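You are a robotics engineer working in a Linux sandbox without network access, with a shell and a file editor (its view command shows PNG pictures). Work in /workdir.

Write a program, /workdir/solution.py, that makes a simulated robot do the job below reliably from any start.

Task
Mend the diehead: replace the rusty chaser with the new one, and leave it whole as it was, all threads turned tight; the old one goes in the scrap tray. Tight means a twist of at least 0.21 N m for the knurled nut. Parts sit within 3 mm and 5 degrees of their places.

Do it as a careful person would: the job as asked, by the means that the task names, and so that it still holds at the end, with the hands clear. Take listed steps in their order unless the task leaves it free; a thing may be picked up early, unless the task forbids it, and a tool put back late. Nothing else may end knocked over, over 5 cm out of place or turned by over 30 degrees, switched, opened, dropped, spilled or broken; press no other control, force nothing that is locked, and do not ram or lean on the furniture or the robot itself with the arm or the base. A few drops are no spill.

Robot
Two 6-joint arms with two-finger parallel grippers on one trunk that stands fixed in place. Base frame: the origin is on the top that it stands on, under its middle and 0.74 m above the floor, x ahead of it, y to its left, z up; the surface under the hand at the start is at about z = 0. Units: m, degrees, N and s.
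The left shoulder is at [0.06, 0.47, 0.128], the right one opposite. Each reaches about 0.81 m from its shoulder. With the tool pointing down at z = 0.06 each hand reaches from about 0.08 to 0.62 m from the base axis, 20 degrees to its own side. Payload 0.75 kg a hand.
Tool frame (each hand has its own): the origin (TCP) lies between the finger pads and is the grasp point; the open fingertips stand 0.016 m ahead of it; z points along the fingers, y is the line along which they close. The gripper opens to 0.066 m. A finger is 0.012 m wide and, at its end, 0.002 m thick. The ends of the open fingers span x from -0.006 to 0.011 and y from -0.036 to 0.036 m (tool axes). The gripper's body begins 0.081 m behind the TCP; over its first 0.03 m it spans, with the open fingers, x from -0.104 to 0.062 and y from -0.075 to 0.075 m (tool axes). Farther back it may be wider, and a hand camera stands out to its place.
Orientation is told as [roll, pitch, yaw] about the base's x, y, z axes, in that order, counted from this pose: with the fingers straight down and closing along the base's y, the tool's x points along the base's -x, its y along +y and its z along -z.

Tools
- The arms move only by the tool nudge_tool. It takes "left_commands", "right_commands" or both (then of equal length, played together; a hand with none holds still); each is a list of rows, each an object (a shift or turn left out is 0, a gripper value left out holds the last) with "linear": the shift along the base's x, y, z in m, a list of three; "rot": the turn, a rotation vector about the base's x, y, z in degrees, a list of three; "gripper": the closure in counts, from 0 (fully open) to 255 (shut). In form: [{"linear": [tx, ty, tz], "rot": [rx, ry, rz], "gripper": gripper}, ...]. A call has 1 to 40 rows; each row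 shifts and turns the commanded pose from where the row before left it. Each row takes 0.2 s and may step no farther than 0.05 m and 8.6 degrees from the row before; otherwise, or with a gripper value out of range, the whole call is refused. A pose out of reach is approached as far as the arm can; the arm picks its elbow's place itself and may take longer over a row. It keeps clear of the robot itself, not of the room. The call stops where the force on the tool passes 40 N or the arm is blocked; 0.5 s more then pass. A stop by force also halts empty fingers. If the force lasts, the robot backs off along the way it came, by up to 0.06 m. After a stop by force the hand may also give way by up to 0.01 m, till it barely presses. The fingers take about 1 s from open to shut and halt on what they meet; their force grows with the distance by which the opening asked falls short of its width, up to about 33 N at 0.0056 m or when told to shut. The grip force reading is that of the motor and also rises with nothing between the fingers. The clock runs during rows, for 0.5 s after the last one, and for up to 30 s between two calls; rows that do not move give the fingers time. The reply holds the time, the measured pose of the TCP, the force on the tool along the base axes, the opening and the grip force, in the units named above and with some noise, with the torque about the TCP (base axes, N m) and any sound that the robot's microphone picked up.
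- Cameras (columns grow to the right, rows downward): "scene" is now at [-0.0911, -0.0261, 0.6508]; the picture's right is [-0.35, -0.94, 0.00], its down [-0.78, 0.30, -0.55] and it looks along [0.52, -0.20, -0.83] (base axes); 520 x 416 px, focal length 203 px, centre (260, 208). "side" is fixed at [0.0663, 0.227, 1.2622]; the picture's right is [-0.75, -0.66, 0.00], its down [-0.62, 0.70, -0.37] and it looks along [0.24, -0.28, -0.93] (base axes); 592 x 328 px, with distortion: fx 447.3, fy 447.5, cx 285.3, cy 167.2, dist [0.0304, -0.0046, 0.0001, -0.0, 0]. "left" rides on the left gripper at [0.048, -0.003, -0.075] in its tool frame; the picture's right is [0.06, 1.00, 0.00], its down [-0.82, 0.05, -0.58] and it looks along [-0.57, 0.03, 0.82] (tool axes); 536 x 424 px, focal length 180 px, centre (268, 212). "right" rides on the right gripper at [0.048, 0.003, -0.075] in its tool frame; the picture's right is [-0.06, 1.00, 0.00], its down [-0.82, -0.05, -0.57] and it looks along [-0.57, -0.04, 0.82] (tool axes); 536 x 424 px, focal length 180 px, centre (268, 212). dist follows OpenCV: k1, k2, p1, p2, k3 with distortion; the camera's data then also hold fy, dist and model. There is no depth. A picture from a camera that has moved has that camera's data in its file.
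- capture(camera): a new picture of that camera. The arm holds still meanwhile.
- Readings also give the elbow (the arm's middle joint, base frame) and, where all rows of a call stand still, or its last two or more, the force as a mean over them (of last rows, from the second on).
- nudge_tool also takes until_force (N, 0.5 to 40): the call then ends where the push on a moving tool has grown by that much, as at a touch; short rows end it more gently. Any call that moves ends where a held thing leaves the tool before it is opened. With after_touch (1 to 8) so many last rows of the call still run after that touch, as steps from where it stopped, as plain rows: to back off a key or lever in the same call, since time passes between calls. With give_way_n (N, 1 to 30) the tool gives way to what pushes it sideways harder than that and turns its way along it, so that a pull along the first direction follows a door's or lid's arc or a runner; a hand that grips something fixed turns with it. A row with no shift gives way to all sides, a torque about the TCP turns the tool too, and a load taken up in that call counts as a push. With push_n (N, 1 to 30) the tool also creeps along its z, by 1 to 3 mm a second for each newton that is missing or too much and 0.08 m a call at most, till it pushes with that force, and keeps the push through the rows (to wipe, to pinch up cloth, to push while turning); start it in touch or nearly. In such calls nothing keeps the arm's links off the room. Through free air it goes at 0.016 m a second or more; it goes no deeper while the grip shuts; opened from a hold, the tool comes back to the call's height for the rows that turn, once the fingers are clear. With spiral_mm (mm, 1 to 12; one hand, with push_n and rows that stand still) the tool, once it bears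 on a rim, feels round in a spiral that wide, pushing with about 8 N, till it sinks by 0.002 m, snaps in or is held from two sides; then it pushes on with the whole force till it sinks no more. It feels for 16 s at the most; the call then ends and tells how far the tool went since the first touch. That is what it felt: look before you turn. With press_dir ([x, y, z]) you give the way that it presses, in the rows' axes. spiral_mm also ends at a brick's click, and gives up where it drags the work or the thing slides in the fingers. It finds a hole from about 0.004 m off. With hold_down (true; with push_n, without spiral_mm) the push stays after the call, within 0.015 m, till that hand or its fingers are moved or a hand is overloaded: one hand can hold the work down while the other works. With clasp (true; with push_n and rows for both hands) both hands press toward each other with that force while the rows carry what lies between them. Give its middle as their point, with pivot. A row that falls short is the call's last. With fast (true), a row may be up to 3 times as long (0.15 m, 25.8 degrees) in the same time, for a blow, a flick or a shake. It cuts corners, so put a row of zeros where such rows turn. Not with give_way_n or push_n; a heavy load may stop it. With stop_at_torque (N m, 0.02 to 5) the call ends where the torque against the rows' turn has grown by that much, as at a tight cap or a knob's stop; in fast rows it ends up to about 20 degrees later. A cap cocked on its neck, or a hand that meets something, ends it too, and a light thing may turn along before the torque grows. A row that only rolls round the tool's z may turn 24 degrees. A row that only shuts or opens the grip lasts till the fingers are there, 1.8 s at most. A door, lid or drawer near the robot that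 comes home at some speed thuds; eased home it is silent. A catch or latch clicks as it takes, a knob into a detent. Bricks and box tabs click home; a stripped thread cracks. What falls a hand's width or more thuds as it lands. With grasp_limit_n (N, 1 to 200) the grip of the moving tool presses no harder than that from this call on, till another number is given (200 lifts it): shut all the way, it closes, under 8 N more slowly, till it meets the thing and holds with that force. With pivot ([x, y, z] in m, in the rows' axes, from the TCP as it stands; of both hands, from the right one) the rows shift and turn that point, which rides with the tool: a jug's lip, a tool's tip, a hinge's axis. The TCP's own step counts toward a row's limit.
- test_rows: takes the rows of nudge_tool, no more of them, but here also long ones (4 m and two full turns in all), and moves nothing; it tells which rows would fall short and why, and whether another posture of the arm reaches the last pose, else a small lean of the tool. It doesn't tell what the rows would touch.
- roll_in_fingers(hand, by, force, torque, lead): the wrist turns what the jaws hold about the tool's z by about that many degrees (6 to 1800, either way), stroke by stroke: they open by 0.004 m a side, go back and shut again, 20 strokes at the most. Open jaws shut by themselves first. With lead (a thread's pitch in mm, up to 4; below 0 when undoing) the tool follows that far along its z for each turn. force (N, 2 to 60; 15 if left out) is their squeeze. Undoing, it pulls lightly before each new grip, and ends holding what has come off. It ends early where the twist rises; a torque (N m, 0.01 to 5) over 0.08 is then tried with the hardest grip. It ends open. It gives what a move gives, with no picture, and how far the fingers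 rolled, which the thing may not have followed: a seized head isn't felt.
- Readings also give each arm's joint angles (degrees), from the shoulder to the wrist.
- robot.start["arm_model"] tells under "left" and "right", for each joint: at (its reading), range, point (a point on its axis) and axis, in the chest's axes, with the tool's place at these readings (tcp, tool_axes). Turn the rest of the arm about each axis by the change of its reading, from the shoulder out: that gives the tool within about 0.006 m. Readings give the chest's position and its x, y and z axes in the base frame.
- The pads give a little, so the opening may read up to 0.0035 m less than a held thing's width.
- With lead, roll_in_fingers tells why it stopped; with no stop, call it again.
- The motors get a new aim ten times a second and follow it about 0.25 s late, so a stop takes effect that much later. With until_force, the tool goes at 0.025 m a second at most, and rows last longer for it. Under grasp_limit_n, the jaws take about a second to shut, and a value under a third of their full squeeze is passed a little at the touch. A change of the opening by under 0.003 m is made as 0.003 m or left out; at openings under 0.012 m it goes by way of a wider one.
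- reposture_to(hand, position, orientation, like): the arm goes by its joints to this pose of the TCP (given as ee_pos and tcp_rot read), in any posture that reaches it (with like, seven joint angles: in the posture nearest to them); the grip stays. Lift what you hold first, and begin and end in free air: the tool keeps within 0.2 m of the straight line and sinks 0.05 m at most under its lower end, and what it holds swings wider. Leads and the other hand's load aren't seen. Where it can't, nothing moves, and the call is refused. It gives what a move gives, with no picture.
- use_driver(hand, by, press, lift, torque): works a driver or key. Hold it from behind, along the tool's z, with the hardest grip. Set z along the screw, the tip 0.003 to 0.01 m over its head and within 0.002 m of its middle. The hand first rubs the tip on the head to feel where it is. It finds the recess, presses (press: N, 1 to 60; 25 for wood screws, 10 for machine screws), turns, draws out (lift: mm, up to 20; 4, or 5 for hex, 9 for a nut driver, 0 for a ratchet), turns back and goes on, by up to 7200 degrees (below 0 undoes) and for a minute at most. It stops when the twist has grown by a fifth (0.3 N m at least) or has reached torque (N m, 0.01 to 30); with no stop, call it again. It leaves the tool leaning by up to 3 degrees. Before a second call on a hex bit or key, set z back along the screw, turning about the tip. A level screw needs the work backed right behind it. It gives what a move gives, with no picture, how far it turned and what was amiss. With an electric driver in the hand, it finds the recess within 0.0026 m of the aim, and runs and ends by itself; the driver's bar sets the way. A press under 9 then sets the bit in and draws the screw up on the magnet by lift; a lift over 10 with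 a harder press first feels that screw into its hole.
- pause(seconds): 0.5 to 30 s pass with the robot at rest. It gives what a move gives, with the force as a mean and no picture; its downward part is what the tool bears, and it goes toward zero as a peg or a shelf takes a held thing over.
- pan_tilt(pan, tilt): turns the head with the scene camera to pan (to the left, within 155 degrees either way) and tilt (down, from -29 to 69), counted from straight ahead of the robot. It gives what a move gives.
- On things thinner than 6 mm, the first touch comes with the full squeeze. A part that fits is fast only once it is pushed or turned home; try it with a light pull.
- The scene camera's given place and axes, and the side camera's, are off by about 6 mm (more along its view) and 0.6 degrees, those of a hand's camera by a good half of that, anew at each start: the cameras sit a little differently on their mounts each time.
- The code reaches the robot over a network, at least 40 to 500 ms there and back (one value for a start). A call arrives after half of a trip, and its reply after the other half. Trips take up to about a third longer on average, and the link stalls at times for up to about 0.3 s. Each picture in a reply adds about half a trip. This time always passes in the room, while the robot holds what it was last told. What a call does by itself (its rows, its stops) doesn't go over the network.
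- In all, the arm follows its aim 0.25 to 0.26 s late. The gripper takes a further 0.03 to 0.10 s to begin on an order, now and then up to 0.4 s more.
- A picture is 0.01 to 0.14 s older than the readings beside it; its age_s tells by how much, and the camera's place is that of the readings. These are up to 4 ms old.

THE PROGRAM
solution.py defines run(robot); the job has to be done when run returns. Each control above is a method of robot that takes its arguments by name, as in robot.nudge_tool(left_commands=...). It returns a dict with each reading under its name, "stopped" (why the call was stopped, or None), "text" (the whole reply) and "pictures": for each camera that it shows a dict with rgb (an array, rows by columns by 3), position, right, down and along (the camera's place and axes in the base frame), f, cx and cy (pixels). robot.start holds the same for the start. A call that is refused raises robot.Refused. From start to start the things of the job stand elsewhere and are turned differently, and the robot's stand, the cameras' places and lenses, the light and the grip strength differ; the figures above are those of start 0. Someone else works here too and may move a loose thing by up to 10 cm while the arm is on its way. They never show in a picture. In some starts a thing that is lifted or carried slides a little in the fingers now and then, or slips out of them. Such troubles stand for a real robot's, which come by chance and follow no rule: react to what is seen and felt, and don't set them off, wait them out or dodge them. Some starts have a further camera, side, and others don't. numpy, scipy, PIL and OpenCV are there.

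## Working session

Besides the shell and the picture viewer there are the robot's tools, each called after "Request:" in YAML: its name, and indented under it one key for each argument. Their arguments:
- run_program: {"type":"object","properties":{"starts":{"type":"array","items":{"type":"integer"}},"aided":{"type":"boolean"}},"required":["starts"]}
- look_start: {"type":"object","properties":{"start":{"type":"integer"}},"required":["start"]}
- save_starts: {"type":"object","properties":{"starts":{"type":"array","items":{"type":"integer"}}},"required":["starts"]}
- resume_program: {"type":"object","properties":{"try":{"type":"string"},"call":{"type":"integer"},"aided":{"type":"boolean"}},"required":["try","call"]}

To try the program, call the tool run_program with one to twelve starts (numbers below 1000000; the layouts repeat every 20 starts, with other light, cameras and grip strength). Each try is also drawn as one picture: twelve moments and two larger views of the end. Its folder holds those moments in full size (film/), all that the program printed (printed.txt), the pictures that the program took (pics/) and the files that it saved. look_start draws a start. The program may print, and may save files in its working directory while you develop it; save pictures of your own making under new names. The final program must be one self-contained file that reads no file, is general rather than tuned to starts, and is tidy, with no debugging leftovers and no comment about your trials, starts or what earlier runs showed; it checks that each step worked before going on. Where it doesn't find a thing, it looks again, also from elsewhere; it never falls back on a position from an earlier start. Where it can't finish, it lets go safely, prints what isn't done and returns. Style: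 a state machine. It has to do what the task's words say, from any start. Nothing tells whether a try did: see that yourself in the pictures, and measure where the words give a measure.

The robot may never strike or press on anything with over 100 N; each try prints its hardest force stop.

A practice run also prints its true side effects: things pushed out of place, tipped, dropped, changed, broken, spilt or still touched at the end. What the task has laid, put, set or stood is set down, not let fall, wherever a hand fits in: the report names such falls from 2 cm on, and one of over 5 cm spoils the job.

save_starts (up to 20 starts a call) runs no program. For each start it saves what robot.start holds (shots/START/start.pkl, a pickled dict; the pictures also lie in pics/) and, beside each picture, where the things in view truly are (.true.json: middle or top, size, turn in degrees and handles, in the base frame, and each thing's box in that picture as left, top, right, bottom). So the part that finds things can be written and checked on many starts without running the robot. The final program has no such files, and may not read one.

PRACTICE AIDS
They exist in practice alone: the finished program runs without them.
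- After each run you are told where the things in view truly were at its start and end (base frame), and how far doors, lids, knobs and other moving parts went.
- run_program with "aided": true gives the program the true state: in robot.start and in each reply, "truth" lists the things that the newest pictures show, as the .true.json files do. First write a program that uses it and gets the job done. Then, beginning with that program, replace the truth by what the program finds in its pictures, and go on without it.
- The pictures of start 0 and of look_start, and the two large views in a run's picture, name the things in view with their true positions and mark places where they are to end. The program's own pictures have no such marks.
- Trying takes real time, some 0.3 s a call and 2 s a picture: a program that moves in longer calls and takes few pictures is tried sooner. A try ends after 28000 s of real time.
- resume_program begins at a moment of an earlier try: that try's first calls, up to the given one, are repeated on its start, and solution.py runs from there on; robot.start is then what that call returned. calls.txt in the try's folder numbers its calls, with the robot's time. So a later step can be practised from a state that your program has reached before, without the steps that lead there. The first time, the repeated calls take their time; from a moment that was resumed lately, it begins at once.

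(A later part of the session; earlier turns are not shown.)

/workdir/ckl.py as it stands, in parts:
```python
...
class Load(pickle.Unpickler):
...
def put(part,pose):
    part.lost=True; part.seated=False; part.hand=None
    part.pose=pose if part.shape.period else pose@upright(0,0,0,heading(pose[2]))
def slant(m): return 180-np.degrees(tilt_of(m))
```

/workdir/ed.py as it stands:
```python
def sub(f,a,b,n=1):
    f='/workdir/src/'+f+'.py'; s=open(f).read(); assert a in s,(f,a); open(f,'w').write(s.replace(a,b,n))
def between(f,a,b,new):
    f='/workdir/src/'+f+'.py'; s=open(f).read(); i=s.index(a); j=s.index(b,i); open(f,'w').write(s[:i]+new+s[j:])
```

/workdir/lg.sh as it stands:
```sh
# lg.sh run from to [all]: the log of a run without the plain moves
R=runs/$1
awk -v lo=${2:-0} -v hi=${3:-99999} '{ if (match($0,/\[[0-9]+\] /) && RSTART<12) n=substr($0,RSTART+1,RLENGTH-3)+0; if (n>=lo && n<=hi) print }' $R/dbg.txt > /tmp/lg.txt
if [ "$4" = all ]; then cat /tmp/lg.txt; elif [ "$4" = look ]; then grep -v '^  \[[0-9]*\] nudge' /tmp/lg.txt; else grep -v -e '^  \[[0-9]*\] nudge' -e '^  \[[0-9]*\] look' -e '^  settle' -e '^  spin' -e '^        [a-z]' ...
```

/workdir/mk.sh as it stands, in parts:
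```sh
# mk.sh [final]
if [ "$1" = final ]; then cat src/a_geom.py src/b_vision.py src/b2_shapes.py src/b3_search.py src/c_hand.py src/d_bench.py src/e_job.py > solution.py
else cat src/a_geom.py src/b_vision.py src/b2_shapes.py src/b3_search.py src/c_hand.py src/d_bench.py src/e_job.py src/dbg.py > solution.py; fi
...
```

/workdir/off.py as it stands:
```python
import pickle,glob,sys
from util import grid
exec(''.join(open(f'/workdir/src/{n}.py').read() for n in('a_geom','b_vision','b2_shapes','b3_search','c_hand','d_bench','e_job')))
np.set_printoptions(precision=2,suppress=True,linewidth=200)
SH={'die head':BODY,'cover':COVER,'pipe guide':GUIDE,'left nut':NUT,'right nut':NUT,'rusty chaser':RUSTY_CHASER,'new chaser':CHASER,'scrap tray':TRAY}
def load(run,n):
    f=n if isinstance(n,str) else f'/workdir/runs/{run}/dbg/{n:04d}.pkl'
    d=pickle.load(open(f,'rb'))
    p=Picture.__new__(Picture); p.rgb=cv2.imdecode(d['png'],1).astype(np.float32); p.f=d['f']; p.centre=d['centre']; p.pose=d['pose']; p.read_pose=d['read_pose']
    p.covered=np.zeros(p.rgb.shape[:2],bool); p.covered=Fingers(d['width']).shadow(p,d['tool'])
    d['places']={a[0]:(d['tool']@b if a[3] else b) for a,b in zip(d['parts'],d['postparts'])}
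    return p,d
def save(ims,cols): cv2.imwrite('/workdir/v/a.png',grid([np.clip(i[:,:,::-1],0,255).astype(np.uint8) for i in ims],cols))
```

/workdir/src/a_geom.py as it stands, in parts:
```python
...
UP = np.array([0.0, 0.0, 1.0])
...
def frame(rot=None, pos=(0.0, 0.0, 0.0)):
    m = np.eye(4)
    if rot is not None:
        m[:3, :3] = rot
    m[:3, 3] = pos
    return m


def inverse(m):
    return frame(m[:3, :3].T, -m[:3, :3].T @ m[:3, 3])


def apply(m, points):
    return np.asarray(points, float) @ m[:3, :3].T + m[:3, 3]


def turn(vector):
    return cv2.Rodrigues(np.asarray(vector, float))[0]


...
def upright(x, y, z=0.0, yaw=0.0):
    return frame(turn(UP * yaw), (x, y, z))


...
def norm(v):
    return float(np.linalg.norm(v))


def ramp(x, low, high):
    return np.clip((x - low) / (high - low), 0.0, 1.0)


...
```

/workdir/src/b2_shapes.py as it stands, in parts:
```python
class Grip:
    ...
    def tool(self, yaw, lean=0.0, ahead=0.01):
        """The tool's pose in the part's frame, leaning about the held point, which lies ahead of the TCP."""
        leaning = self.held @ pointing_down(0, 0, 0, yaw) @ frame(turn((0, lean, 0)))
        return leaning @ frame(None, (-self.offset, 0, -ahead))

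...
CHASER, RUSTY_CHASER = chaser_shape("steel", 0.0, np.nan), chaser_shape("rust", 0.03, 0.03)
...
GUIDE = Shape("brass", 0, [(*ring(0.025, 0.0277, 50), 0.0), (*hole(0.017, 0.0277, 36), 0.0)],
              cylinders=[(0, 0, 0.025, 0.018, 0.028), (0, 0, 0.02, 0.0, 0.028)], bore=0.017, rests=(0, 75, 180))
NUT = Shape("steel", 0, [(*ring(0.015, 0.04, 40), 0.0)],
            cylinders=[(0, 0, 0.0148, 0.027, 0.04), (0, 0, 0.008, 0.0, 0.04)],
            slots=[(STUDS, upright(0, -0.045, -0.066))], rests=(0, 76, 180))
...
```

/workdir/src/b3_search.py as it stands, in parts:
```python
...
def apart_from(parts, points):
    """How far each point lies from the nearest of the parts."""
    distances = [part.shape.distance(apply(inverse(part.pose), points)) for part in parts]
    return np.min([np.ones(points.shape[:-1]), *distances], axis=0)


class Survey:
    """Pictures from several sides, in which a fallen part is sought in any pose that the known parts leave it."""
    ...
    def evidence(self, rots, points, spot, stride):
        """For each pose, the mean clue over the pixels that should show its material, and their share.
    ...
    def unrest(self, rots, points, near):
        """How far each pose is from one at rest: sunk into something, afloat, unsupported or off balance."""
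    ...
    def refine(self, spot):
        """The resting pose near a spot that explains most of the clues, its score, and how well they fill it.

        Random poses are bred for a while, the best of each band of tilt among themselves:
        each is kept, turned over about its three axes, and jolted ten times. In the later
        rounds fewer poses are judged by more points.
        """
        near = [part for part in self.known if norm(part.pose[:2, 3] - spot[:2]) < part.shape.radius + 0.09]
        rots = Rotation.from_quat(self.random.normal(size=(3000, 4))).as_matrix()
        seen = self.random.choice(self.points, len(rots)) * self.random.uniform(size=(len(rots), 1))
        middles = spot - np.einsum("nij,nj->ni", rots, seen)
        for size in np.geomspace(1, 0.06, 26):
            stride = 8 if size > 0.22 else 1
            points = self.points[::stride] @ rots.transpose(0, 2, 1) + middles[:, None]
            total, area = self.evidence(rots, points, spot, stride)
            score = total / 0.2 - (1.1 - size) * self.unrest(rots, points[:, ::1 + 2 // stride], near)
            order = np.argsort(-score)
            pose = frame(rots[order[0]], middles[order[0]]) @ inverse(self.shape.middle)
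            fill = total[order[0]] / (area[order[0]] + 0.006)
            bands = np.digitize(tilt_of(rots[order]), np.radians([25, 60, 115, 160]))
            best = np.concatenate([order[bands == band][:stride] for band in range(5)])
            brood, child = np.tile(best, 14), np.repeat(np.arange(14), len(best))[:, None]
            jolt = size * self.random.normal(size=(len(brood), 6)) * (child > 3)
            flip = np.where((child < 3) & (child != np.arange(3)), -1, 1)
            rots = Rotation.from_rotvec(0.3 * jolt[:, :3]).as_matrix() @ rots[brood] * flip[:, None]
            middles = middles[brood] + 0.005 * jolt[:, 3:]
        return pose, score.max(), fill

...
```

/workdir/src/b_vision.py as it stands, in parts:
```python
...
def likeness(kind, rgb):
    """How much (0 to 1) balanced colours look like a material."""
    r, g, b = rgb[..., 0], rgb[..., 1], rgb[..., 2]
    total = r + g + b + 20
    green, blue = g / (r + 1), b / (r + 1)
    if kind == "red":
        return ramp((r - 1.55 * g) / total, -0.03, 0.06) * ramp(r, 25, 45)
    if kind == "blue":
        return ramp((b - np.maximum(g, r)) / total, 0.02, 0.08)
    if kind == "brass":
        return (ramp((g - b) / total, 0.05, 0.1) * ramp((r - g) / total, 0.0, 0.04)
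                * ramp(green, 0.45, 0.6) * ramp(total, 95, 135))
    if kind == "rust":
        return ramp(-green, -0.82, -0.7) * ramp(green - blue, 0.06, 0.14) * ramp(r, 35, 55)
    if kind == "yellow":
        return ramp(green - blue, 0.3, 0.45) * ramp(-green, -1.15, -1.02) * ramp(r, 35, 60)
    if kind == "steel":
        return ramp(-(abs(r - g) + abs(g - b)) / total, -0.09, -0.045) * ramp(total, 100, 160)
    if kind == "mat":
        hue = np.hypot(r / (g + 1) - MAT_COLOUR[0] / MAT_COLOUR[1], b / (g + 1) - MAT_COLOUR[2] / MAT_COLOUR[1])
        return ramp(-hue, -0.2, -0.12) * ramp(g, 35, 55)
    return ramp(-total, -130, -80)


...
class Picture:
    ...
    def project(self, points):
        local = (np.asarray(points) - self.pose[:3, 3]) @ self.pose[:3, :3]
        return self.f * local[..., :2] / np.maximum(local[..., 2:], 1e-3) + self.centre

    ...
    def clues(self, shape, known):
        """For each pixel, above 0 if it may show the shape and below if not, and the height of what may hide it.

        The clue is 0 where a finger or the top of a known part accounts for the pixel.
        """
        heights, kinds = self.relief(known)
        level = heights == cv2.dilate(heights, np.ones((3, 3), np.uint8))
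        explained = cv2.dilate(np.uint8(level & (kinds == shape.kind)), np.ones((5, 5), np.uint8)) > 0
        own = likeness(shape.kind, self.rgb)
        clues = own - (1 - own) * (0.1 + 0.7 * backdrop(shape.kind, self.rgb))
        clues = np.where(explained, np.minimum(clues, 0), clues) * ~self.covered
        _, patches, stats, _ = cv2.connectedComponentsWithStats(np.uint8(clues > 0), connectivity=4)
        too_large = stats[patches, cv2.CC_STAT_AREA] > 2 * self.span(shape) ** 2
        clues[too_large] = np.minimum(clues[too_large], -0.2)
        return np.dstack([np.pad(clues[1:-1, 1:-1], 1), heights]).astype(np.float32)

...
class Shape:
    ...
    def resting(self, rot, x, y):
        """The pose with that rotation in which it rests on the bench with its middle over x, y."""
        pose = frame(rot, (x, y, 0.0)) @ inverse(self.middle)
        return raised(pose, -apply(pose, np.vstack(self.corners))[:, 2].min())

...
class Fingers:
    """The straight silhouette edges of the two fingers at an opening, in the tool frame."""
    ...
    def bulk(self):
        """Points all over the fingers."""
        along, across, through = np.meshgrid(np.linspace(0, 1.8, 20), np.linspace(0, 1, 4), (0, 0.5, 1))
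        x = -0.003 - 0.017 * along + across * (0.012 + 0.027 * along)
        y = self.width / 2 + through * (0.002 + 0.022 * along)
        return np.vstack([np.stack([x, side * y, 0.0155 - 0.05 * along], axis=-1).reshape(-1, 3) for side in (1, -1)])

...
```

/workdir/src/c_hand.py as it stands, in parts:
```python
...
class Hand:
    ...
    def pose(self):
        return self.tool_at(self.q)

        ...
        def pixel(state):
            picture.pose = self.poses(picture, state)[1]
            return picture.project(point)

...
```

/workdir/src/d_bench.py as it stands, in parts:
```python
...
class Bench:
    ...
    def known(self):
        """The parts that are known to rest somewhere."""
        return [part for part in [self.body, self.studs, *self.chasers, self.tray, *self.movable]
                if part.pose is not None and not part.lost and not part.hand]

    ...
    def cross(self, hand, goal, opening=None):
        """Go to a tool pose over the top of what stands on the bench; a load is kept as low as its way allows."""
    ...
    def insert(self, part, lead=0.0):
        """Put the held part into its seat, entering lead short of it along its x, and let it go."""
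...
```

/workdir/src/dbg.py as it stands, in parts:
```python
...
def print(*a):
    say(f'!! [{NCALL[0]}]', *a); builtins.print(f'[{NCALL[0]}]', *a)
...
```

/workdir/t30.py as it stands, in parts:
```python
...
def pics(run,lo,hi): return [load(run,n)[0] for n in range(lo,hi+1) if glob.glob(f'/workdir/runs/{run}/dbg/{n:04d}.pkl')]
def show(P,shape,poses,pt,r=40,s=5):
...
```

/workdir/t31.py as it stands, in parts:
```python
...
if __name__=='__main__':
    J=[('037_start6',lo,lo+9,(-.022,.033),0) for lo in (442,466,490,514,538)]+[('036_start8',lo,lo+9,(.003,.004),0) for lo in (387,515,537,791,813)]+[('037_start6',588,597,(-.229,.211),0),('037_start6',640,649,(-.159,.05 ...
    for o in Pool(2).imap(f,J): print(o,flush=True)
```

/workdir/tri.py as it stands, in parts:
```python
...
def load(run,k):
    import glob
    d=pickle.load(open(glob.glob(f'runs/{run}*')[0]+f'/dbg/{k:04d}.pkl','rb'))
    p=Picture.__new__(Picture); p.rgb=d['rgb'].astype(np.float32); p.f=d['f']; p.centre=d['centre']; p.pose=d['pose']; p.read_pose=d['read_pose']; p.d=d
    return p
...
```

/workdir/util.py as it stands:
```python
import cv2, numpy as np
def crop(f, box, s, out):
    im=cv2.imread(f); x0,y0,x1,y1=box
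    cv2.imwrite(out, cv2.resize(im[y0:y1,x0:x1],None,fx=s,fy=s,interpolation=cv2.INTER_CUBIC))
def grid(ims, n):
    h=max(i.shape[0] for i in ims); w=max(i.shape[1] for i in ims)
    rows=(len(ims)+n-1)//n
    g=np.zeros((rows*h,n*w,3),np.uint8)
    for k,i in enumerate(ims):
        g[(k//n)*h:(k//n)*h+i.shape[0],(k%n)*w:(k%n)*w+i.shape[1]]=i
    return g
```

```bash
cd /workdir && cat >> ckl.py <<'E'
def ck0(run,n):
    class R: Refused=KeyError
    u=Load(open(f'/workdir/runs/{run}/ck/{n:04d}.pkl','rb')); u.robot=R
    _,(job,state)=u.load(); job.retire=lambda h:None; job.overview=lambda:job.first_view
    return job
def fr(mid,z,x):
    z=np.array(z)/norm(z); x=np.array(x)-np.dot(x,z)*z; x/=norm(x)
    return frame(np.c_[x,np.cross(z,x),z],np.array(mid)/1000)@inverse(CHASER.middle)
E
cat > t32.py <<'E'
from ckl import *
job=ck0('036_start8',526); job.tried=[]
part=job.rusty; put(part,fr((1,6,28),(.9,-.44,0),(0,0,1)))
others=[o for o in job.known() if o is not part]
best=[]
for k,g in enumerate(part.grips):
  for op in (g.opening,g.width+.006):
    for yaw,lean,ahead,sx in product(g.yaws,np.radians(range(-180,180,6)),(.014,.02,.026),(-.006,0,.006)):
        goal=part.pose@g.tool(yaw,lean,ahead)@frame(None,(sx,0,0))
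        if slant(goal)<40:
            best.append((apart_from(others,apply(goal,Fingers(op).bulk())).min(),k,op,slant(goal),ahead,sx,apply(goal,(0,0,.0155))[2]))
for k in range(4):
  for a in (.014,.02,.026):
    print(['%.4f'%v for v in max([b for b in best if b[1]==k and b[4]==a],default=[])])
E
python3 t32.py
```

```text
['-0.0046', '0.0000', '0.0200', '0.0000', '0.0140', '-0.0060', '0.0265']
['-0.0046', '0.0000', '0.0200', '0.0000', '0.0200', '-0.0060', '0.0325']
['-0.0043', '0.0000', '0.0200', '18.0000', '0.0260', '-0.0060', '0.0352']
['-0.0047', '1.0000', '0.0200', '6.0000', '0.0140', '0.0000', '0.0268']
['-0.0041', '1.0000', '0.0200', '18.0000', '0.0200', '0.0000', '0.0314']
['-0.0030', '1.0000', '0.0200', '24.0000', '0.0260', '0.0000', '0.0388']
[]
[]
[]
['-0.0059', '3.0000', '0.0360', '30.0000', '0.0140', '-0.0060', '0.0312']
['-0.0040', '3.0000', '0.0360', '0.0000', '0.0200', '0.0000', '0.0325']
['-0.0027', '3.0000', '0.0360', '18.0000', '0.0260', '0.0060', '0.0389']
```

```bash
cd /workdir && W=330 sh lg.sh 036_start4 80 120; echo ...; W=230 sh lg.sh 036_start4 215 345
```

```text
  STOP [82] stopped in row 6 (left hand): the held thing left the tool; the commanded pose is now the measured one [0.2, -0.7, 1.9] [0.09, 0.07, -0.01]
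!! [82] remove_guide: the left hand was stopped: stopped in row 6 (left hand): the held thing left the tool; the commanded pose is now the measured one
CK 84 lost pipe guide
!! [84] LOST pipe guide last [-208.  128.] [([-1.0, 1.0, 104.0], -90.0, 1)]
  * [95] survey brass cpu 34.2 n=2 [-170.  198.   15.] t179 s0.19 f0.47 o1.0; [-114.  224.   23.] t75 s0.13 f0.27 o0.0; [-115.  195.   23.] t75 s0.19 f0.33 o0.0; [-46. 292.  23.] t75 s-0.04 f-0.17 o0.2; [-118.  202.   23.] t75 s0.21 f0.36 o0.0; [-175. -100.   49.] t69 s0.27 f0.50 o0.8;
  * [106] survey brass cpu 0.0 n=0
  * [106] examine False pipe guide mid [-175. -100.   49.] tilt 69 z [ 0.45 -0.82  0.35] x [-0.56  0.05  0.83] seated False | err [  -5. -299.   35.] Tyaw 33.0 Ttilt 180
  * [117] survey brass cpu 7.7 n=0 [-119.  217.   22.] t75 s0.50 f0.56 o0.0; [-116.  212.   23.] t75 s0.47 f0.52 o0.0;
  * [117] examine False pipe guide mid [-170.  198.   15.] tilt 179 z [ 0.02  0.   -1.  ] x [ 0.06 -1.   -0.  ] seated False | err [-0. -1.  1.] Tyaw 33.0 Ttilt 180
...
  * [217] survey brass cpu 37.6 n=2 [-170.  199.   15.] t179 s0.20 f0.49 o1.0; [-114.  216.   22.] t75 s0.17 f0.31 o0.0; [-116.  198.   22.] t75 s0.19 f0.32 o0.0; [-46. 292.  23.] t75 s-0.04 f-0.17 o0.2; [-109.  207.   22.] t75 s0
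  * [227] survey brass cpu 7.5 n=1 [-116.  216.   23.] t75 s0.48 f0.54 o0.0; [-170.  199.   15.] t179 s0.34 f0.50 o1.0;
  * [227] examine True pipe guide mid [-170.  199.   15.] tilt 179 z [-0.01  0.02 -1.  ] x [-0.4   0.92  0.02] seated False | err [-0.  0.  1.] Tyaw 33.0 Ttilt 180
  * [227] seek pipe guide mid [-170.  199.   15.] tilt 179 z [-0.01  0.02 -1.  ] x [-0.4   0.92  0.02] seated False | err [-0.  0.  1.] Tyaw 33.0 Ttilt 180
  * [229] plan_rescue left grip 2 slant 53 -> place [-241.  120.   25.] tilt 90 slant 36
  * [237] hold pipe guide left [-2.2 -0.   1.1] [46.2  0. ] w=0.04 g=33.0 q=[  92.   -3.  163. -113.   43.  158.]
  * let_go pipe guide [ 0.   0.  -0.1] [-0.3  0.4 -0. ] [2.1, 0.7, 9.9]
  * [259] survey brass cpu 35.1 n=2 [-248.  126.   23.] t75 s0.41 f0.72 o1.0; [-123.  194.   23.] t75 s0.11 f0.21 o0.4; [-145.  -81.   48.] t61 s0.17 f0.33 o0.8; [-114.  202.   22.] t74 s0.10 f0.27 o0.0; [-113.  292.   23.] t75 s0
  * [269] survey brass cpu 3.5 n=1 [-248.  122.   22.] t74 s0.55 f0.66 o1.0;
  * [269] examine True pipe guide mid [-248.  122.   22.] tilt 74 z [-0.38 -0.88  0.27] x [0.11 0.25 0.96] seated False | err [-0. -2. -0.] Tyaw 68.0 Ttilt 75
  * [269] seek pipe guide mid [-248.  122.   22.] tilt 74 z [-0.38 -0.88  0.27] x [0.11 0.25 0.96] seated False | err [-0. -2. -0.] Tyaw 68.0 Ttilt 75
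  * [271] plan_rescue right grip 1 slant 32 -> place [-252. -197.    0.] tilt 0 slant 42
!! [283] remove_guide: the fingers didn't close on the pipe guide
CK 285 lost pipe guide
!! [285] LOST pipe guide last [-243.  135.] [([-248.0, 124.0, 23.0], 68.0, 75)]
  * [297] survey brass cpu 32.1 n=2 [-254.  119.   22.] t75 s0.41 f0.72 o1.0; [-115.  202.   22.] t75 s0.09 f0.22 o0.0; [-145.  -80.   51.] t73 s0.16 f0.33 o0.8; [-105.  199.   22.] t75 s0.08 f0.20 o0.0; [-103.  299.   14.] t180 s
  * [307] survey brass cpu 3.6 n=1 [-252.  120.   22.] t74 s0.53 f0.64 o1.0;
  * [307] examine True pipe guide mid [-252.  120.   22.] tilt 74 z [ 0.37 -0.89  0.27] x [-0.1   0.25  0.96] seated False | err [ 1. -1. -0.] Tyaw 84.0 Ttilt 75
  * [307] seek pipe guide mid [-252.  120.   22.] tilt 74 z [ 0.37 -0.89  0.27] x [-0.1   0.25  0.96] seated False | err [ 1. -1. -0.] Tyaw 84.0 Ttilt 75
  * [309] plan_rescue right grip 1 slant 44 -> place [-252. -197.    0.] tilt 0 slant 30
!! [317] remove_guide: the fingers didn't close on the pipe guide
CK 319 lost pipe guide
!! [319] LOST pipe guide last [-257.  133.] [([-253.0, 121.0, 23.0], 84.0, 75)]
  * [331] survey brass cpu 30.3 n=2 [-250.  122.   23.] t76 s0.43 f0.75 o1.0; [-123.  196.   23.] t76 s0.09 f0.22 o0.4; [-147.  -80.   52.] t70 s0.21 f0.37 o0.8; [-118.  196.   22.] t75 s0.09 f0.23 o0.4; [-120.  198.   23.] t75 s0
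  * [341] survey brass cpu 3.1 n=1 [-251.  123.   23.] t76 s0.63 f0.76 o1.0;
  * [341] examine True pipe guide mid [-251.  123.   23.] tilt 76 z [-0.83 -0.51  0.24] x [0.2  0.13 0.97] seated False | err [-1. -0. -0.] Tyaw 115.0 Ttilt 75
  * [341] seek pipe guide mid [-251.  123.   23.] tilt 76 z [-0.83 -0.51  0.24] x [0.2  0.13 0.97] seated False | err [-1. -0. -0.] Tyaw 115.0 Ttilt 75
  * [343] plan_rescue left grip 1 slant 2 -> place [-135.  100.   20.] tilt 75 slant 3
```

```bash
cd /workdir && W=200 sh lg.sh 036_start4 271 285 all;  W=200 sh lg.sh 036_start4 309 319 all; ls runs/036_start4/dbg | awk -F. '$1>268 && $1<320' | grep pkl | tr '\n' ' '
```

```text
  * [271] plan_rescue right grip 1 slant 32 -> place [-252. -197.    0.] tilt 0 slant 42
  [272] nudge 19  t=1007.6 r [0.1127, 0.1461, 0.156] [3.7, -30.3, 60.8] F[-0.6, -3.5, -0.7] M[-0.1, -0.01, -0.02] w=0.066 g=0.0
  [273] nudge 6  t=1009.5 r [0.1089, 0.1439, 0.0709] [3.3, -31.1, 60.3] F[0.0, 0.7, 2.1] M[-0.1, 0.02, -0.01] w=0.066 g=0.0
  [274] look r [-252.  116.   73.] d [-0.1  0.7  0.2] [0.1 0.  0.1] diehe:33/33 cover:0/0 leftn:0/0 right:0/0
  [275] nudge 2  t=1011.0 r [0.1089, 0.1419, 0.0527] [3.3, -31.1, 60.6] F[0.8, 0.2, 1.1] M[-0.08, 0.02, -0.01] w=0.066 g=0.1
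  settle 1 [-0.7 -0.7 -1.8] [ 0.1 -0.3  0.1]
  [276] nudge 5  t=1012.6 r [0.1116, 0.1419, 0.0314] [4.0, -31.1, 60.1] F[0.0, 0.8, 1.1] M[-0.12, -0.01, -0.01] w=0.066 g=0.1
  [277] nudge 2  t=1013.7 r [0.1096, 0.1425, 0.0325] [4.2, -31.1, 59.8] F[-0.1, -1.6, 0.6] M[-0.09, 0.04, -0.03] w=0.066 g=0.0
  [278] nudge 2  t=1014.7 r [0.1108, 0.1437, 0.0316] [3.6, -31.1, 60.3] F[0.6, -5.4, 1.2] M[0.07, 0.04, 0.04] w=0.066 g=0.0
  [279] nudge 2  t=1015.8 r [0.108, 0.1435, 0.0293] [3.4, -31.0, 60.4] F[0.3, 0.5, 1.3] M[-0.02, 0.01, 0.02] w=0.066 g=0.0
  [280] nudge 2  t=1016.9 r [0.1104, 0.1417, 0.0272] [3.4, -30.7, 60.0] F[0.3, 1.8, -0.2] M[-0.06, -0.02, -0.02] w=0.066 g=0.2
  [281] nudge 2  t=1017.9 r [0.1092, 0.1428, 0.0294] [3.7, -31.0, 60.2] F[0.0, 6.0, -1.3] M[-0.14, -0.03, -0.04] w=0.066 g=0.0
  settle 5 [-0.7  0.2 -0.2] [0.1 0.1 0.1]
  [282] nudge 1  t=1018.8 r [0.1089, 0.1426, 0.0287] [3.8, -30.9, 60.2] F[0.0, 3.2, 0.0] M[0.04, -0.01, 0.02] w=0.066 g=0.1
  [283] nudge 1  t=1020.2 r [0.1094, 0.1424, 0.029] [3.6, -31.0, 60.3] F[-0.3, 3.3, -0.3] M[0.04, 0.07, -0.03] w=0.024 g=32.9
!! [283] remove_guide: the fingers didn't close on the pipe guide
  [284] nudge 1  t=1021.0 r [0.1094, 0.1424, 0.029] [3.6, -31.1, 60.3] F[0.2, 3.0, -0.5] M[0.03, 0.02, 0.0] w=0.024 g=33.1
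  [285] nudge 1  t=1022.5 r [0.1094, 0.1421, 0.0286] [3.6, -31.0, 60.3] F[0.2, 2.7, -0.5] M[-0.02, -0.04, 0.03] w=0.0378 g=0.0
CK 285 lost pipe guide
!! [285] LOST pipe guide last [-243.  135.] [([-248.0, 124.0, 23.0], 68.0, 75)]
  * [309] plan_rescue right grip 1 slant 44 -> place [-252. -197.    0.] tilt 0 slant 30
  [310] nudge 19  t=1123.2 r [0.1127, 0.1442, 0.1641] [5.8, -44.4, 105.3] F[-0.4, -3.9, -0.3] M[0.03, -0.06, 0.0] w=0.066 g=0.0
  [311] nudge 6  t=1125.0 r [0.1125, 0.14, 0.0722] [6.2, -44.8, 104.5] F[0.5, 0.5, 1.7] M[-0.06, -0.01, 0.06] w=0.066 g=0.0
  [312] look r [-248.  109.   70.] d [ 0. -0. -0.] [ 0. -0.  0.] diehe:0/0 cover:0/0 leftn:0/0 right:0/0
  [313] nudge 2  t=1126.5 r [0.1133, 0.142, 0.0564] [6.3, -44.7, 104.3] F[0.3, -2.4, 2.8] M[-0.09, 0.02, 0.12] w=0.066 g=0.1
  settle 1 [ 0.6 -0.1 -1.4] [-0.2  0.2 -0. ]
  [314] nudge 5  t=1128.2 r [0.1146, 0.1438, 0.0333] [5.8, -45.0, 104.4] F[0.6, 0.0, 1.6] M[-0.09, 0.02, 0.11] w=0.066 g=0.0
  [315] nudge 2  t=1129.2 r [0.1128, 0.1431, 0.0332] [5.9, -44.9, 104.8] F[-0.2, 2.5, 0.2] M[0.05, -0.11, -0.08] w=0.066 g=0.0
  settle 1 [-0.2  0.8  0.3] [0.1 0.  0.3]
  [316] nudge 1  t=1130.1 r [0.112, 0.1427, 0.0324] [5.7, -44.7, 104.9] F[0.1, -0.7, -0.4] M[0.0, 0.0, 0.01] w=0.066 g=0.1
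  [317] nudge 1  t=1131.5 r [0.1126, 0.143, 0.0331] [5.8, -44.8, 104.9] F[0.5, -0.9, 0.6] M[0.07, -0.06, -0.08] w=0.0246 g=33.2
!! [317] remove_guide: the fingers didn't close on the pipe guide
  [318] nudge 1  t=1132.4 r [0.1125, 0.143, 0.0331] [5.8, -44.6, 104.7] F[-0.7, -0.5, 2.9] M[0.02, 0.1, -0.02] w=0.0246 g=33.1
  [319] nudge 1  t=1133.4 r [0.113, 0.1426, 0.0322] [5.5, -44.3, 104.9] F[-0.5, -1.3, -0.4] M[0.05, 0.04, -0.03] w=0.0387 g=0.1
CK 319 lost pipe guide
!! [319] LOST pipe guide last [-257.  133.] [([-253.0, 121.0, 23.0], 84.0, 75)]
0269.pkl 0274.pkl 0289.pkl 0291.pkl 0293.pkl 0295.pkl 0297.pkl 0299.pkl 0301.pkl 0303.pkl 0305.pkl 0307.pkl 0312.pkl 
```

```bash
cd /workdir && cat > t33.py <<'E'
from off import *
def fr(shape,mid,z,x):
    z=np.array(z)/norm(z); x=np.array(x)-np.dot(x,z)*z; x/=norm(x)
    return frame(np.c_[x,np.cross(z,x),z],np.array(mid)/1000)@inverse(shape.middle)
ims=[]
for n,pose in ((269,fr(GUIDE,(-248,122,22),(-.38,-.88,.27),(.11,.25,.96))),(274,fr(GUIDE,(-248,122,22),(-.38,-.88,.27),(.11,.25,.96))),(312,fr(GUIDE,(-252,120,22),(.37,-.89,.27),(-.1,.25,.96)))):
    p,d=load('036_start4',n); r,s=60,3
    c=p.project((pose@GUIDE.middle)[:3,3]).astype(int)
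    pad=cv2.copyMakeBorder(p.rgb,r,r,r,r,0); im=cv2.resize(pad[c[1]:c[1]+2*r,c[0]:c[0]+2*r],None,fx=s,fy=s)
    for u in p.project(apply(pose,np.vstack(GUIDE.corners))): cv2.circle(im,tuple(np.round((u-c+r+.5)*s-.5).astype(int)),1,(255,0,255),-1)
    ims.append(im)
save(ims,3)
E
python3 t33.py
```

```text
(no output)
```

View /workdir/v/a.png

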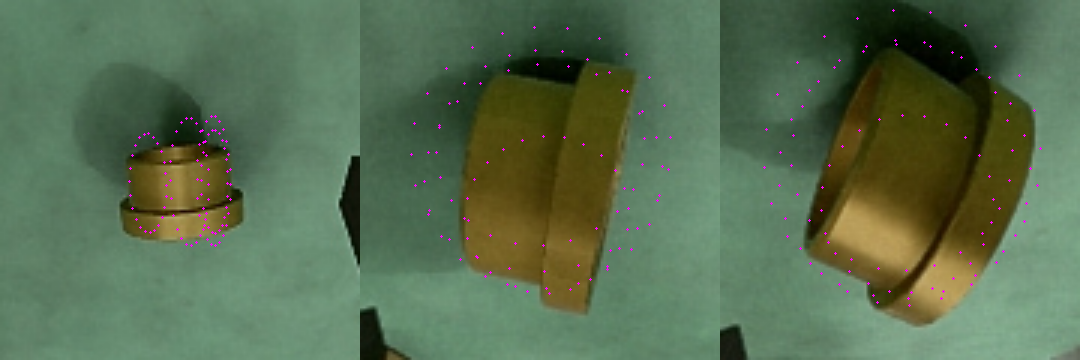

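```bash
cd /workdir && cat > t34.py <<'E'
from t30 import *
ims=[]
for lo,mid in ((260,(-.248,.124)),(298,(-.253,.121)),(332,(-.25,.123)),(377,(-.145,.105))):
    P=pics('036_start4',lo,lo+9); S=Survey(GUIDE,P,base)
    poses=np.array([GUIDE.resting(turn(UP*h)@turn((0,np.radians(75),0)),*mid) for h in np.radians(range(0,360,15))])
    rots=poses[:,:3,:3]; m=(poses@GUIDE.middle)[:,:3,3]
    tot,area=S.evidence(rots,S.points@rots.transpose(0,2,1)+m[:,None],m[0],1)
    print(lo,(tot/.2).round(2),tot.argmax()*15)
    if lo==260: ims=show(P,GUIDE,[poses[tot.argmax()]],m[0],r=36,s=4)
save(ims,5)
E
python3 t34.py
```

```text
260 [0.5  0.5  0.5  0.49 0.49 0.51 0.49 0.52 0.53 0.56 0.57 0.54 0.52 0.5  0.52 0.52 0.51 0.51 0.5  0.5  0.48 0.46 0.46 0.46] 150
298 [0.48 0.47 0.49 0.48 0.49 0.49 0.49 0.5  0.5  0.53 0.54 0.55 0.54 0.53 0.52 0.51 0.51 0.51 0.5  0.49 0.5  0.47 0.45 0.45] 165
332 [0.47 0.45 0.45 0.45 0.48 0.51 0.49 0.5  0.49 0.5  0.5  0.51 0.53 0.57 0.58 0.55 0.53 0.51 0.51 0.5  0.51 0.51 0.5  0.49] 210
377 [0.46 0.48 0.5  0.51 0.5  0.5  0.52 0.5  0.51 0.52 0.56 0.58 0.57 0.53 0.52 0.53 0.52 0.51 0.5  0.49 0.49 0.49 0.47 0.45] 165
```

View /workdir/v/a.png

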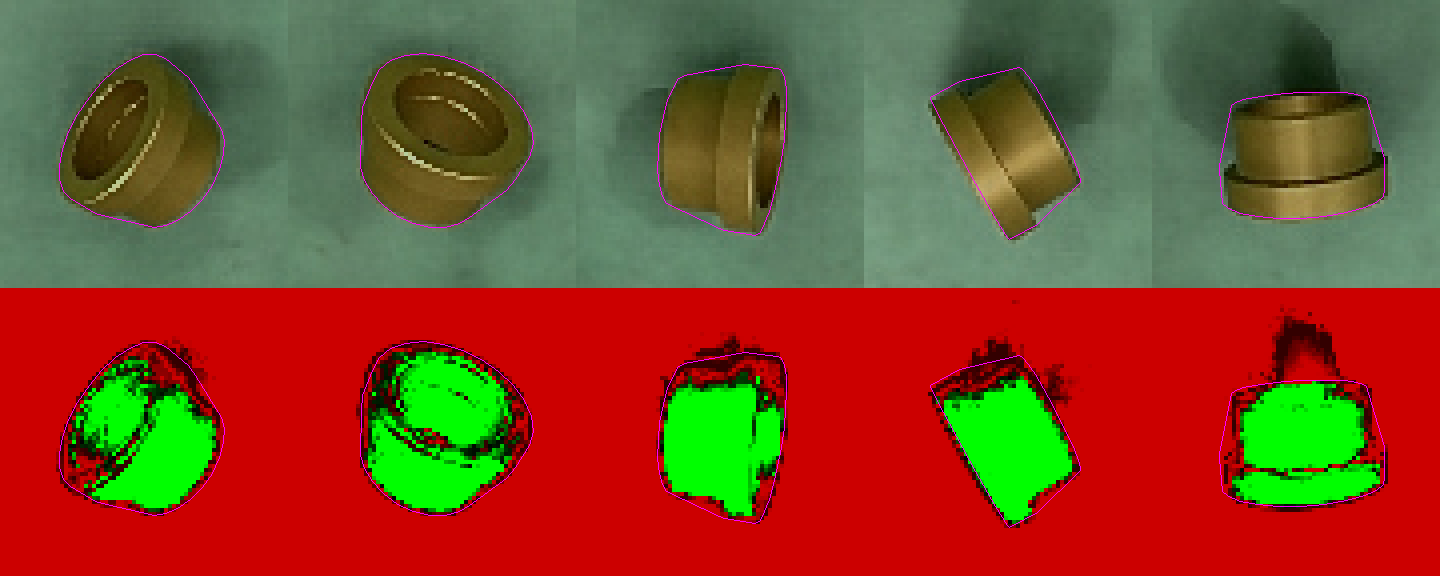

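```bash
cd /workdir && grep -n "examine.*pipe guide" runs/02*/dbg.txt runs/03[45]*/dbg.txt | cut -c1-220; cat t9.py; cat > t35.py <<'E'
from t30 import *
P=pics('036_start4',260,269); p=P[2]
c=p.project(np.array((-.248,.124,.023))).astype(int)
print(p.rgb[c[1]-32:c[1]-8:2,c[0]].round())
p=P[4]; c=p.project(np.array((-.248,.124,.023))).astype(int)
print(p.rgb[c[1]-32:c[1]-8:2,c[0]+3].round())
E
python3 t35.py | tr -s ' ' | paste - - - -
```

```text
runs/026_start0/dbg.txt:1078:  * [730] examine True pipe guide mid [-144.  -19.   15.] tilt 178 z [-0.04  0.01 -1.  ] x [-0.99  0.14  0.04] seated False | err [-1.  1.  1.] Tyaw -89.0 Ttilt 0
runs/026_start0/dbg.txt:1127:  * [770] examine True pipe guide mid [-143.  -17.   16.] tilt 176 z [ 0.05  0.06 -1.  ] x [0.62 0.78 0.08] seated False | err [0. 1. 2.] Tyaw -89.0 Ttilt 0
runs/026_start0/dbg.txt:1170:  * [804] examine True pipe guide mid [-143.  -16.   16.] tilt 174 z [ 0.09  0.05 -0.99] x [0.84 0.53 0.1 ] seated False | err [0. 1. 2.] Tyaw -89.0 Ttilt 0
runs/026_start0/dbg.txt:1211:  * [836] examine True pipe guide mid [-143.  -16.   15.] tilt 177 z [ 0.03  0.05 -1.  ] x [0.51 0.86 0.06] seated False | err [1. 2. 1.] Tyaw -89.0 Ttilt 0
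runs/026_start0/dbg.txt:1252:  * [868] examine True pipe guide mid [-144.  -16.   15.] tilt 178 z [-0.03 -0.02 -1.  ] x [-0.78 -0.62  0.04] seated False | err [-1.  0.  1.] Tyaw -89.0 Ttilt 0
runs/026_start0/dbg.txt:1293:  * [900] examine True pipe guide mid [-142.  -16.   15.] tilt 177 z [ 0.04  0.03 -1.  ] x [0.84 0.54 0.05] seated False | err [1. 0. 1.] Tyaw -89.0 Ttilt 0
runs/026_start0/dbg.txt:1346:  * [944] examine True pipe guide mid [-142.  -16.   15.] tilt 177 z [ 0.03  0.04 -1.  ] x [0.62 0.78 0.05] seated False | err [0. 1. 1.] Tyaw -89.0 Ttilt 0
runs/026_start0/dbg.txt:1387:  * [976] examine True pipe guide mid [-142.  -16.   16.] tilt 176 z [ 0.04  0.06 -1.  ] x [0.57 0.82 0.07] seated False | err [0. 0. 2.] Tyaw -89.0 Ttilt 0
runs/026_start0/dbg.txt:1428:  * [1008] examine True pipe guide mid [-141.  -15.   16.] tilt 176 z [ 0.07 -0.01 -1.  ] x [ 0.98 -0.16  0.08] seated False | err [1. 1. 2.] Tyaw -89.0 Ttilt 0
runs/026_start3/dbg.txt:119:  * [95] examine True pipe guide mid [-7.  1. 98.] tilt 172 z [ 0.13  0.03 -0.99] x [0.97 0.21 0.14] seated False | err [-4.  0.  9.] Tyaw -93.0 Ttilt 27
runs/026_start3/dbg.txt:169:  * [136] examine True pipe guide mid [-124.   88.   23.] tilt 75 z [-0.87  0.43  0.26] x [ 0.23 -0.12  0.97] seated False | err [-1.  2. -0.] Tyaw -140.0 Ttilt 75
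runs/026_start3/dbg.txt:219:  * [177] examine True pipe guide mid [-219.   85.   15.] tilt 178 z [-0.    0.03 -1.  ] x [-0.04  1.    0.03] seated False | err [1. 1. 1.] Tyaw 38.0 Ttilt 0
runs/026_start3/dbg.txt:260:  * [209] examine True pipe guide mid [-217.   84.   16.] tilt 174 z [ 0.09 -0.05 -0.99] x [ 0.85 -0.51  0.1 ] seated False | err [ 1. -1.  2.] Tyaw 39.0 Ttilt 0
runs/026_start3/dbg.txt:301:  * [241] examine True pipe guide mid [-218.   84.   16.] tilt 175 z [ 0.07 -0.05 -1.  ] x [ 0.84 -0.53  0.09] seated False | err [ 0. -2.  2.] Tyaw 38.0 Ttilt 0
runs/026_start3/dbg.txt:343:  * [274] examine True pipe guide mid [-220.   86.   15.] tilt 178 z [-0.03 -0.02 -1.  ] x [-0.83 -0.56  0.04] seated False | err [-1.  1.  1.] Tyaw 38.0 Ttilt 0
runs/026_start3/dbg.txt:387:  * [309] examine True pipe guide mid [-218.   84.   17.] tilt 173 z [ 0.11 -0.05 -0.99] x [ 0.9  -0.43  0.12] seated False | err [ 1. -0.  3.] Tyaw 38.0 Ttilt 0
runs/026_start3/dbg.txt:429:  * [342] examine True pipe guide mid [-221.   82.   15.] tilt 178 z [ 0.03 -0.02 -1.  ] x [ 0.8  -0.6   0.03] seated False | err [-2. -2.  1.] Tyaw 38.0 Ttilt 0
runs/026_start3/dbg.txt:470:  * [374] examine True pipe guide mid [-219.   83.   16.] tilt 176 z [ 0.05  0.06 -1.  ] x [0.63 0.78 0.07] seated False | err [1. 0. 2.] Tyaw 38.0 Ttilt 0
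runs/026_start3/dbg.txt:511:  * [406] examine True pipe guide mid [-219.   82.   14.] tilt 179 z [ 0.    0.02 -1.  ] x [0.14 0.99 0.02] seated False | err [ 0. -0.  0.] Tyaw 39.0 Ttilt 0
runs/026_start3/dbg.txt:553:  * [439] examine True pipe guide mid [-219.   79.   15.] tilt 177 z [ 0.02 -0.04 -1.  ] x [ 0.45 -0.89  0.04] seated False | err [ 0. -2.  1.] Tyaw 39.0 Ttilt 0
runs/027_start0/dbg.txt:1342:  * [934] examine True pipe guide mid [-113. -110.   14.] tilt 0 z [0. 0. 1.] x [0.58 0.82 0.  ] seated False | err [-1. -0. -0.] Tyaw -88.0 Ttilt 0
runs/027_start0/dbg.txt:1394:  * [968] examine True pipe guide mid [-115. -113.   14.] tilt 0 z [0. 0. 1.] x [-0.03  1.    0.  ] seated False | err [-0. -0.  0.] Tyaw -87.0 Ttilt 0
runs/027_start3/dbg.txt:117:  * [93] examine True pipe guide mid [-2. -1. 91.] tilt 29 z [-0.48 -0.11  0.87] x [0.85 0.19 0.49] seated False | err [-0.  0.  2.] Tyaw -86.0 Ttilt 27
runs/027_start3/dbg.txt:173:  * [137] examine True pipe guide mid [-147.   86.   14.] tilt 0 z [0. 0. 1.] x [-0.12  0.99  0.  ] seated False | err [-1. -0. -0.] Tyaw 111.0 Ttilt 0
runs/035_start213/dbg.txt:947:  * [640] examine True pipe guide mid [-223.  210.   14.] tilt 0 z [0. 0. 1.] x [-0.45  0.89  0.  ] seated False | err [-2. -0.  0.] Tyaw -88.0 Ttilt 0
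from off import *
import time
from multiprocessing import Pool
def P(sh,pose):
    p=Part('x',sh); p.pose=pose; return p
base=[P(BODY,np.eye(4)),P(STUDS,np.eye(4)),P(COVER,upright(0,0,0.06))]+[P(CHASER,s) for s in SLOTS]
def show(run,ns,known,centre,radius=0.03,shape='NUT',name='knurled nut'):
    shape=globals()[shape]
    if len(ns)==2: ns=[n for n in range(ns[0],ns[1]+1) if glob.glob(f'runs/{run}/dbg/{n:04d}.pkl')]
    L=[load(run,n) for n in ns]; pics=[l[0] for l in L]; d=L[0][1]
    t0=time.time(); S=Survey(shape,pics,known); F=sorted([S.refine(s) for s in S.spots(centre,radius,lambda p:p[...,0]<9)],key=lambda f:-f[1])
    o=[t['centre'] for t in pickle.load(open(sorted(glob.glob(f'runs/{run}/dbg/*.pkl'))[0],'rb'))['truth'] if t['name']=='die head cover'][0]
    out=f"{run} {ns[0]} {time.time()-t0:.0f}s "+str([(((np.array(t['centre'])-[o[0],o[1],0])*1000).round().tolist(),t['tilt']) for t in d['truth'] if t['name']==name])
    for pose,sc,fill in F[:3]: out+='\n   %.2f fill %.2f off %.1f '%(sc,fill,np.mean([p.sets_off(shape,pose) for p in pics]))+str(((pose@shape.middle)[:3,3]*1000).round())+'tilt %.0f head %.0f'%(np.degrees(np.arccos(pose[2,2])),np.degrees(heading(pose[:2,2])))
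    return out
def f(a): return show(*a)
if __name__=='__main__':
    rn=[P(NUT,upright(0,-0.045,0.066))]; ln=[P(NUT,upright(0,0.045,0.066))]; G=(0.025,'GUIDE','pipe guide')
    for o in Pool(2).map(f,[('026_start0',(721,730),base+rn+ln,(-.143,-.02),*G),('026_start3',(86,95),base+rn+ln,(0,0),*G),('026_start3',(168,177),base+rn+ln,(-.22,.085),*G),('026_start3',(127,136),base+rn+ln,(-.124,.088),*G),
      ('024_start7',(420,428),base,(-0.115,0.141)),('026_start1',(265,274),base,(.053,-.145)),
      ('023_start17',(144,153),base+rn,(0,0))]+[('025_start17',ns,base+rn,(0,0),0.025) for ns in ([175,183],[197,205],[219,227])],1): print(o)
[[ 70. 102. 78.]	 [ 68. 97. 74.]	 [ 62. 90. 70.]	 [ 61. 90. 67.]
 [ 52. 80. 57.]	 [ 43. 68. 48.]	 [ 34. 59. 39.]	 [ 33. 53. 30.]
 [ 50. 57. 12.]	 [ 53. 53. 0.]	 [ 56. 52. 0.]	 [ 66. 58. 5.]]
[[72. 98. 75.]	 [45. 71. 48.]	 [44. 66. 47.]	 [34. 57. 35.]
 [26. 47. 25.]	 [24. 45. 23.]	 [19. 40. 18.]	 [14. 35. 13.]
 [12. 32. 9.]	 [13. 19. 0.]	 [92. 79. 35.]	 [95. 77. 18.]]
```

```bash
cd /workdir && cat > /tmp/e.py <<'E'
import sys; sys.path.insert(0,'/workdir')
from ed import *
sub('b_vision','''    if kind == "rust":
''','''    if kind == "olive":
        return ramp(green - blue, 0.45, 0.6) * ramp(-green, -1.35, -1.2) * ramp(r, 25, 40)
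    if kind == "rust":
''')
sub('b_vision','''        own = likeness(shape.kind, self.rgb)
''','''        own = np.maximum(likeness(shape.kind, self.rgb), likeness("olive", self.rgb) * (shape.kind == "brass"))
''')
sub('b_vision','''        The clue is 0 where a finger or the top of a known part accounts for the pixel.
''','''        The clue is 0 where a finger or the top of a known part accounts for the pixel.
        Brass looks olive where it mirrors the mat.
''')
sub('b3_search','''            score = total / 0.2 - (1.1 - size) * self.unrest(rots, points[:, ::1 + 2 // stride], near)
''','''            astray = ramp(np.linalg.norm(middles - spot, axis=1) - self.shape.radius, 0.01, 0.03)
            score = total / 0.2 - astray - (1.1 - size) * self.unrest(rots, points[:, ::1 + 2 // stride], near)
''')
E
python3 /tmp/e.py; cat > t36.py <<'E'
from t9 import *
if __name__=='__main__':
    n=base+[P(NUT,upright(0,-0.045,0.066)),P(NUT,upright(0,0.045,0.066))]; G=(0.025,'GUIDE','pipe guide')
    J=[('026_start0',721,(-.143,-.02)),('026_start3',86,(0,0)),('026_start3',168,(-.22,.085)),('026_start3',127,(-.124,.088)),('027_start3',84,(0,0)),('036_start8',87,(0,0)),
       ('036_start4',108,(-.17,.198)),('036_start4',218,(-.17,.199)),('036_start4',260,(-.248,.126)),('036_start4',298,(-.254,.119)),('036_start4',332,(-.25,.122)),('036_start4',377,(-.146,.106))]
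    for o in Pool(2).imap(f,[(r,(lo,lo+9),n,c,*G) for r,lo,c in J]): print(o,flush=True)
E
timeout 570 python3 t36.py
```

```text
026_start0 722 21s [([-143.0, -20.0, 14.0], 0)]
   0.69 fill 0.85 off 1.0 [-143.  -20.   14.]tilt 1 head 20
   0.67 fill 0.83 off 1.0 [-143.  -20.   14.]tilt 0 head 94
026_start3 87 78s [([-3.0, 1.0, 89.0], 27)]
   0.57 fill 0.65 off 1.0 [-5.  1. 92.]tilt 22 head 169
   0.56 fill 0.64 off 1.0 [-5.  0. 93.]tilt 24 head 165
   0.55 fill 0.64 off 1.0 [-4.  2. 94.]tilt 32 head -175
026_start3 169 6s [([-220.0, 84.0, 14.0], 0)]
   0.69 fill 0.76 off 1.0 [-220.   83.   14.]tilt 0 head -35
   0.68 fill 0.76 off 1.0 [-221.   85.   14.]tilt 1 head -24
026_start3 128 11s [([-123.0, 86.0, 23.0], 75)]
   0.82 fill 0.85 off 1.0 [-124.   86.   23.]tilt 75 head 150
027_start3 85 62s [([-2.0, -1.0, 89.0], 27)]
   0.73 fill 0.80 off 1.0 [-3. -1. 90.]tilt 29 head -168
   0.72 fill 0.79 off 1.0 [-4. -1. 90.]tilt 26 head -171
   0.72 fill 0.81 off 1.0 [-2.  0. 88.]tilt 22 head -173
036_start8 88 66s [([-3.0, 1.0, 89.0], 27)]
   0.67 fill 0.79 off 1.0 [-2.  1. 89.]tilt 26 head 161
   0.64 fill 0.78 off 1.0 [-3.  1. 89.]tilt 25 head 169
   0.58 fill 0.76 off 1.0 [-2.  1. 86.]tilt 23 head 159
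036_start4 109 7s [([-170.0, 199.0, 14.0], 180)]
   0.51 fill 0.65 off 1.0 [-169.  199.   15.]tilt 179 head 46
   0.50 fill 0.64 off 1.0 [-169.  199.   14.]tilt 179 head -11
036_start4 219 6s [([-170.0, 199.0, 14.0], 180)]
   0.52 fill 0.66 off 1.0 [-170.  199.   14.]tilt 180 head -48
   0.49 fill 0.65 off 1.0 [-170.  200.   15.]tilt 179 head -167
036_start4 261 7s [([-248.0, 124.0, 23.0], 75)]
   0.83 fill 0.87 off 1.0 [-249.  124.   23.]tilt 75 head 149
   0.80 fill 0.87 off 1.0 [-249.  123.   23.]tilt 75 head 156
036_start4 299 5s [([-253.0, 121.0, 23.0], 75)]
   0.83 fill 0.87 off 1.0 [-255.  121.   23.]tilt 75 head 176
036_start4 333 4s [([-250.0, 123.0, 23.0], 75)]
   0.80 fill 0.88 off 1.0 [-250.  124.   23.]tilt 76 head -147
036_start4 378 12s [([-145.0, 105.0, 23.0], 75)]
   0.82 fill 0.88 off 1.0 [-146.  105.   23.]tilt 75 head 169
```

```bash
cd /workdir && cat > /tmp/e.py <<'E'
import sys; sys.path.insert(0,'/workdir')
from ed import *
sub('b3_search','''np.linalg.norm(middles - spot, axis=1) - self.shape.radius, 0.01, 0.03)''','''np.linalg.norm((middles - spot)[:, :2], axis=1) - self.shape.radius, 0.01, 0.03)''')
E
python3 /tmp/e.py; cat > t37.py <<'E'
from t9 import *
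if __name__=='__main__':
    n=base+[P(NUT,upright(0,-0.045,0.066)),P(NUT,upright(0,0.045,0.066))]; G=('GUIDE','pipe guide'); rn=n[-2:-1]
    J=[('036_start4',108,(-.17,.198),.025),('036_start4',218,(-.17,.199),.025),('036_start4',86,(-.208,.128),.2),('036_start4',250,(-.24,.12),.2)]
    J=[(r,(lo,lo+9),n,c,rad,*G) for r,lo,c,rad in J]
    J+=[('024_start7',(420,428),base,(-0.115,0.141)),('026_start1',(265,274),base,(.053,-.145)),('023_start17',(144,153),base+rn,(0,0)),('025_start17',[175,183],base+rn,(0,0),0.025),('036_start5',(387,396),base,(-.149,.14)),('036_start5',(433,442),base,(-.189,-.183))]
    for o in Pool(2).imap(f,J): print(o,flush=True)
E
timeout 570 python3 t37.py
```

```text
036_start4 109 9s [([-170.0, 199.0, 14.0], 180)]
   0.52 fill 0.65 off 1.0 [-170.  199.   15.]tilt 179 head -89
   0.50 fill 0.64 off 1.0 [-169.  199.   14.]tilt 179 head -11
036_start4 219 9s [([-170.0, 199.0, 14.0], 180)]
   0.52 fill 0.66 off 1.0 [-170.  199.   14.]tilt 180 head -48
   0.49 fill 0.65 off 1.0 [-170.  200.   15.]tilt 179 head -167
036_start4 87 19s [([-170.0, 199.0, 14.0], 180)]
   0.30 fill 0.63 off 1.0 [-170.  197.   14.]tilt 180 head -176
   0.29 fill 0.63 off 1.0 [-171.  198.   15.]tilt 179 head 77
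   0.19 fill 0.34 off 0.0 [-115.  202.   23.]tilt 76 head 39
036_start4 251 29s [([-248.0, 124.0, 23.0], 75)]
   0.55 fill 0.86 off 1.0 [-249.  123.   23.]tilt 75 head 152
   0.14 fill 0.33 off 0.8 [-128. -101.   23.]tilt 75 head -51
   0.11 fill 0.23 off 0.2 [-123.  201.   23.]tilt 75 head 29
024_start7 420 15s [([-115.0, 141.0, 13.0], 76), ([20.0, -195.0, 20.0], 0)]
   0.16 fill 0.32 off 1.0 [-114.  140.   13.]tilt 76 head -11
026_start1 266 13s [([-212.0, 172.0, 20.0], 0), ([53.0, -145.0, 20.0], 180)]
   0.13 fill 0.27 off 1.0 [  54. -146.   20.]tilt 180 head -54
023_start17 144 75s [([-2.0, 4.0, 70.0], 145), ([0.0, -45.0, 86.0], 0)]
   0.39 fill 0.40 off 1.0 [-2.  4. 70.]tilt 147 head -46
   0.39 fill 0.40 off 1.0 [-3.  5. 71.]tilt 149 head -51
   0.28 fill 0.35 off 1.0 [ 0. -5. 49.]tilt 29 head 86
025_start17 175 49s [([4.0, 4.0, 70.0], 149), ([0.0, -45.0, 86.0], 0)]
   0.15 fill 0.28 off 1.0 [ 3.  3. 73.]tilt 138 head -135
   0.15 fill 0.29 off 1.0 [ 3.  1. 74.]tilt 136 head -133
   0.08 fill 0.22 off 1.0 [ 3. -2. 23.]tilt 34 head 136
036_start5 388 8s [([-148.0, 141.0, 20.0], 180), ([-110.0, -187.0, 20.0], 0)]
   0.43 fill 0.54 off 1.0 [-148.  140.   20.]tilt 180 head -55
036_start5 433 7s [([-189.0, -183.0, 12.0], 76), ([-110.0, -187.0, 20.0], 0)]
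   0.19 fill 0.27 off 1.0 [-189. -183.   13.]tilt 77 head 180
```

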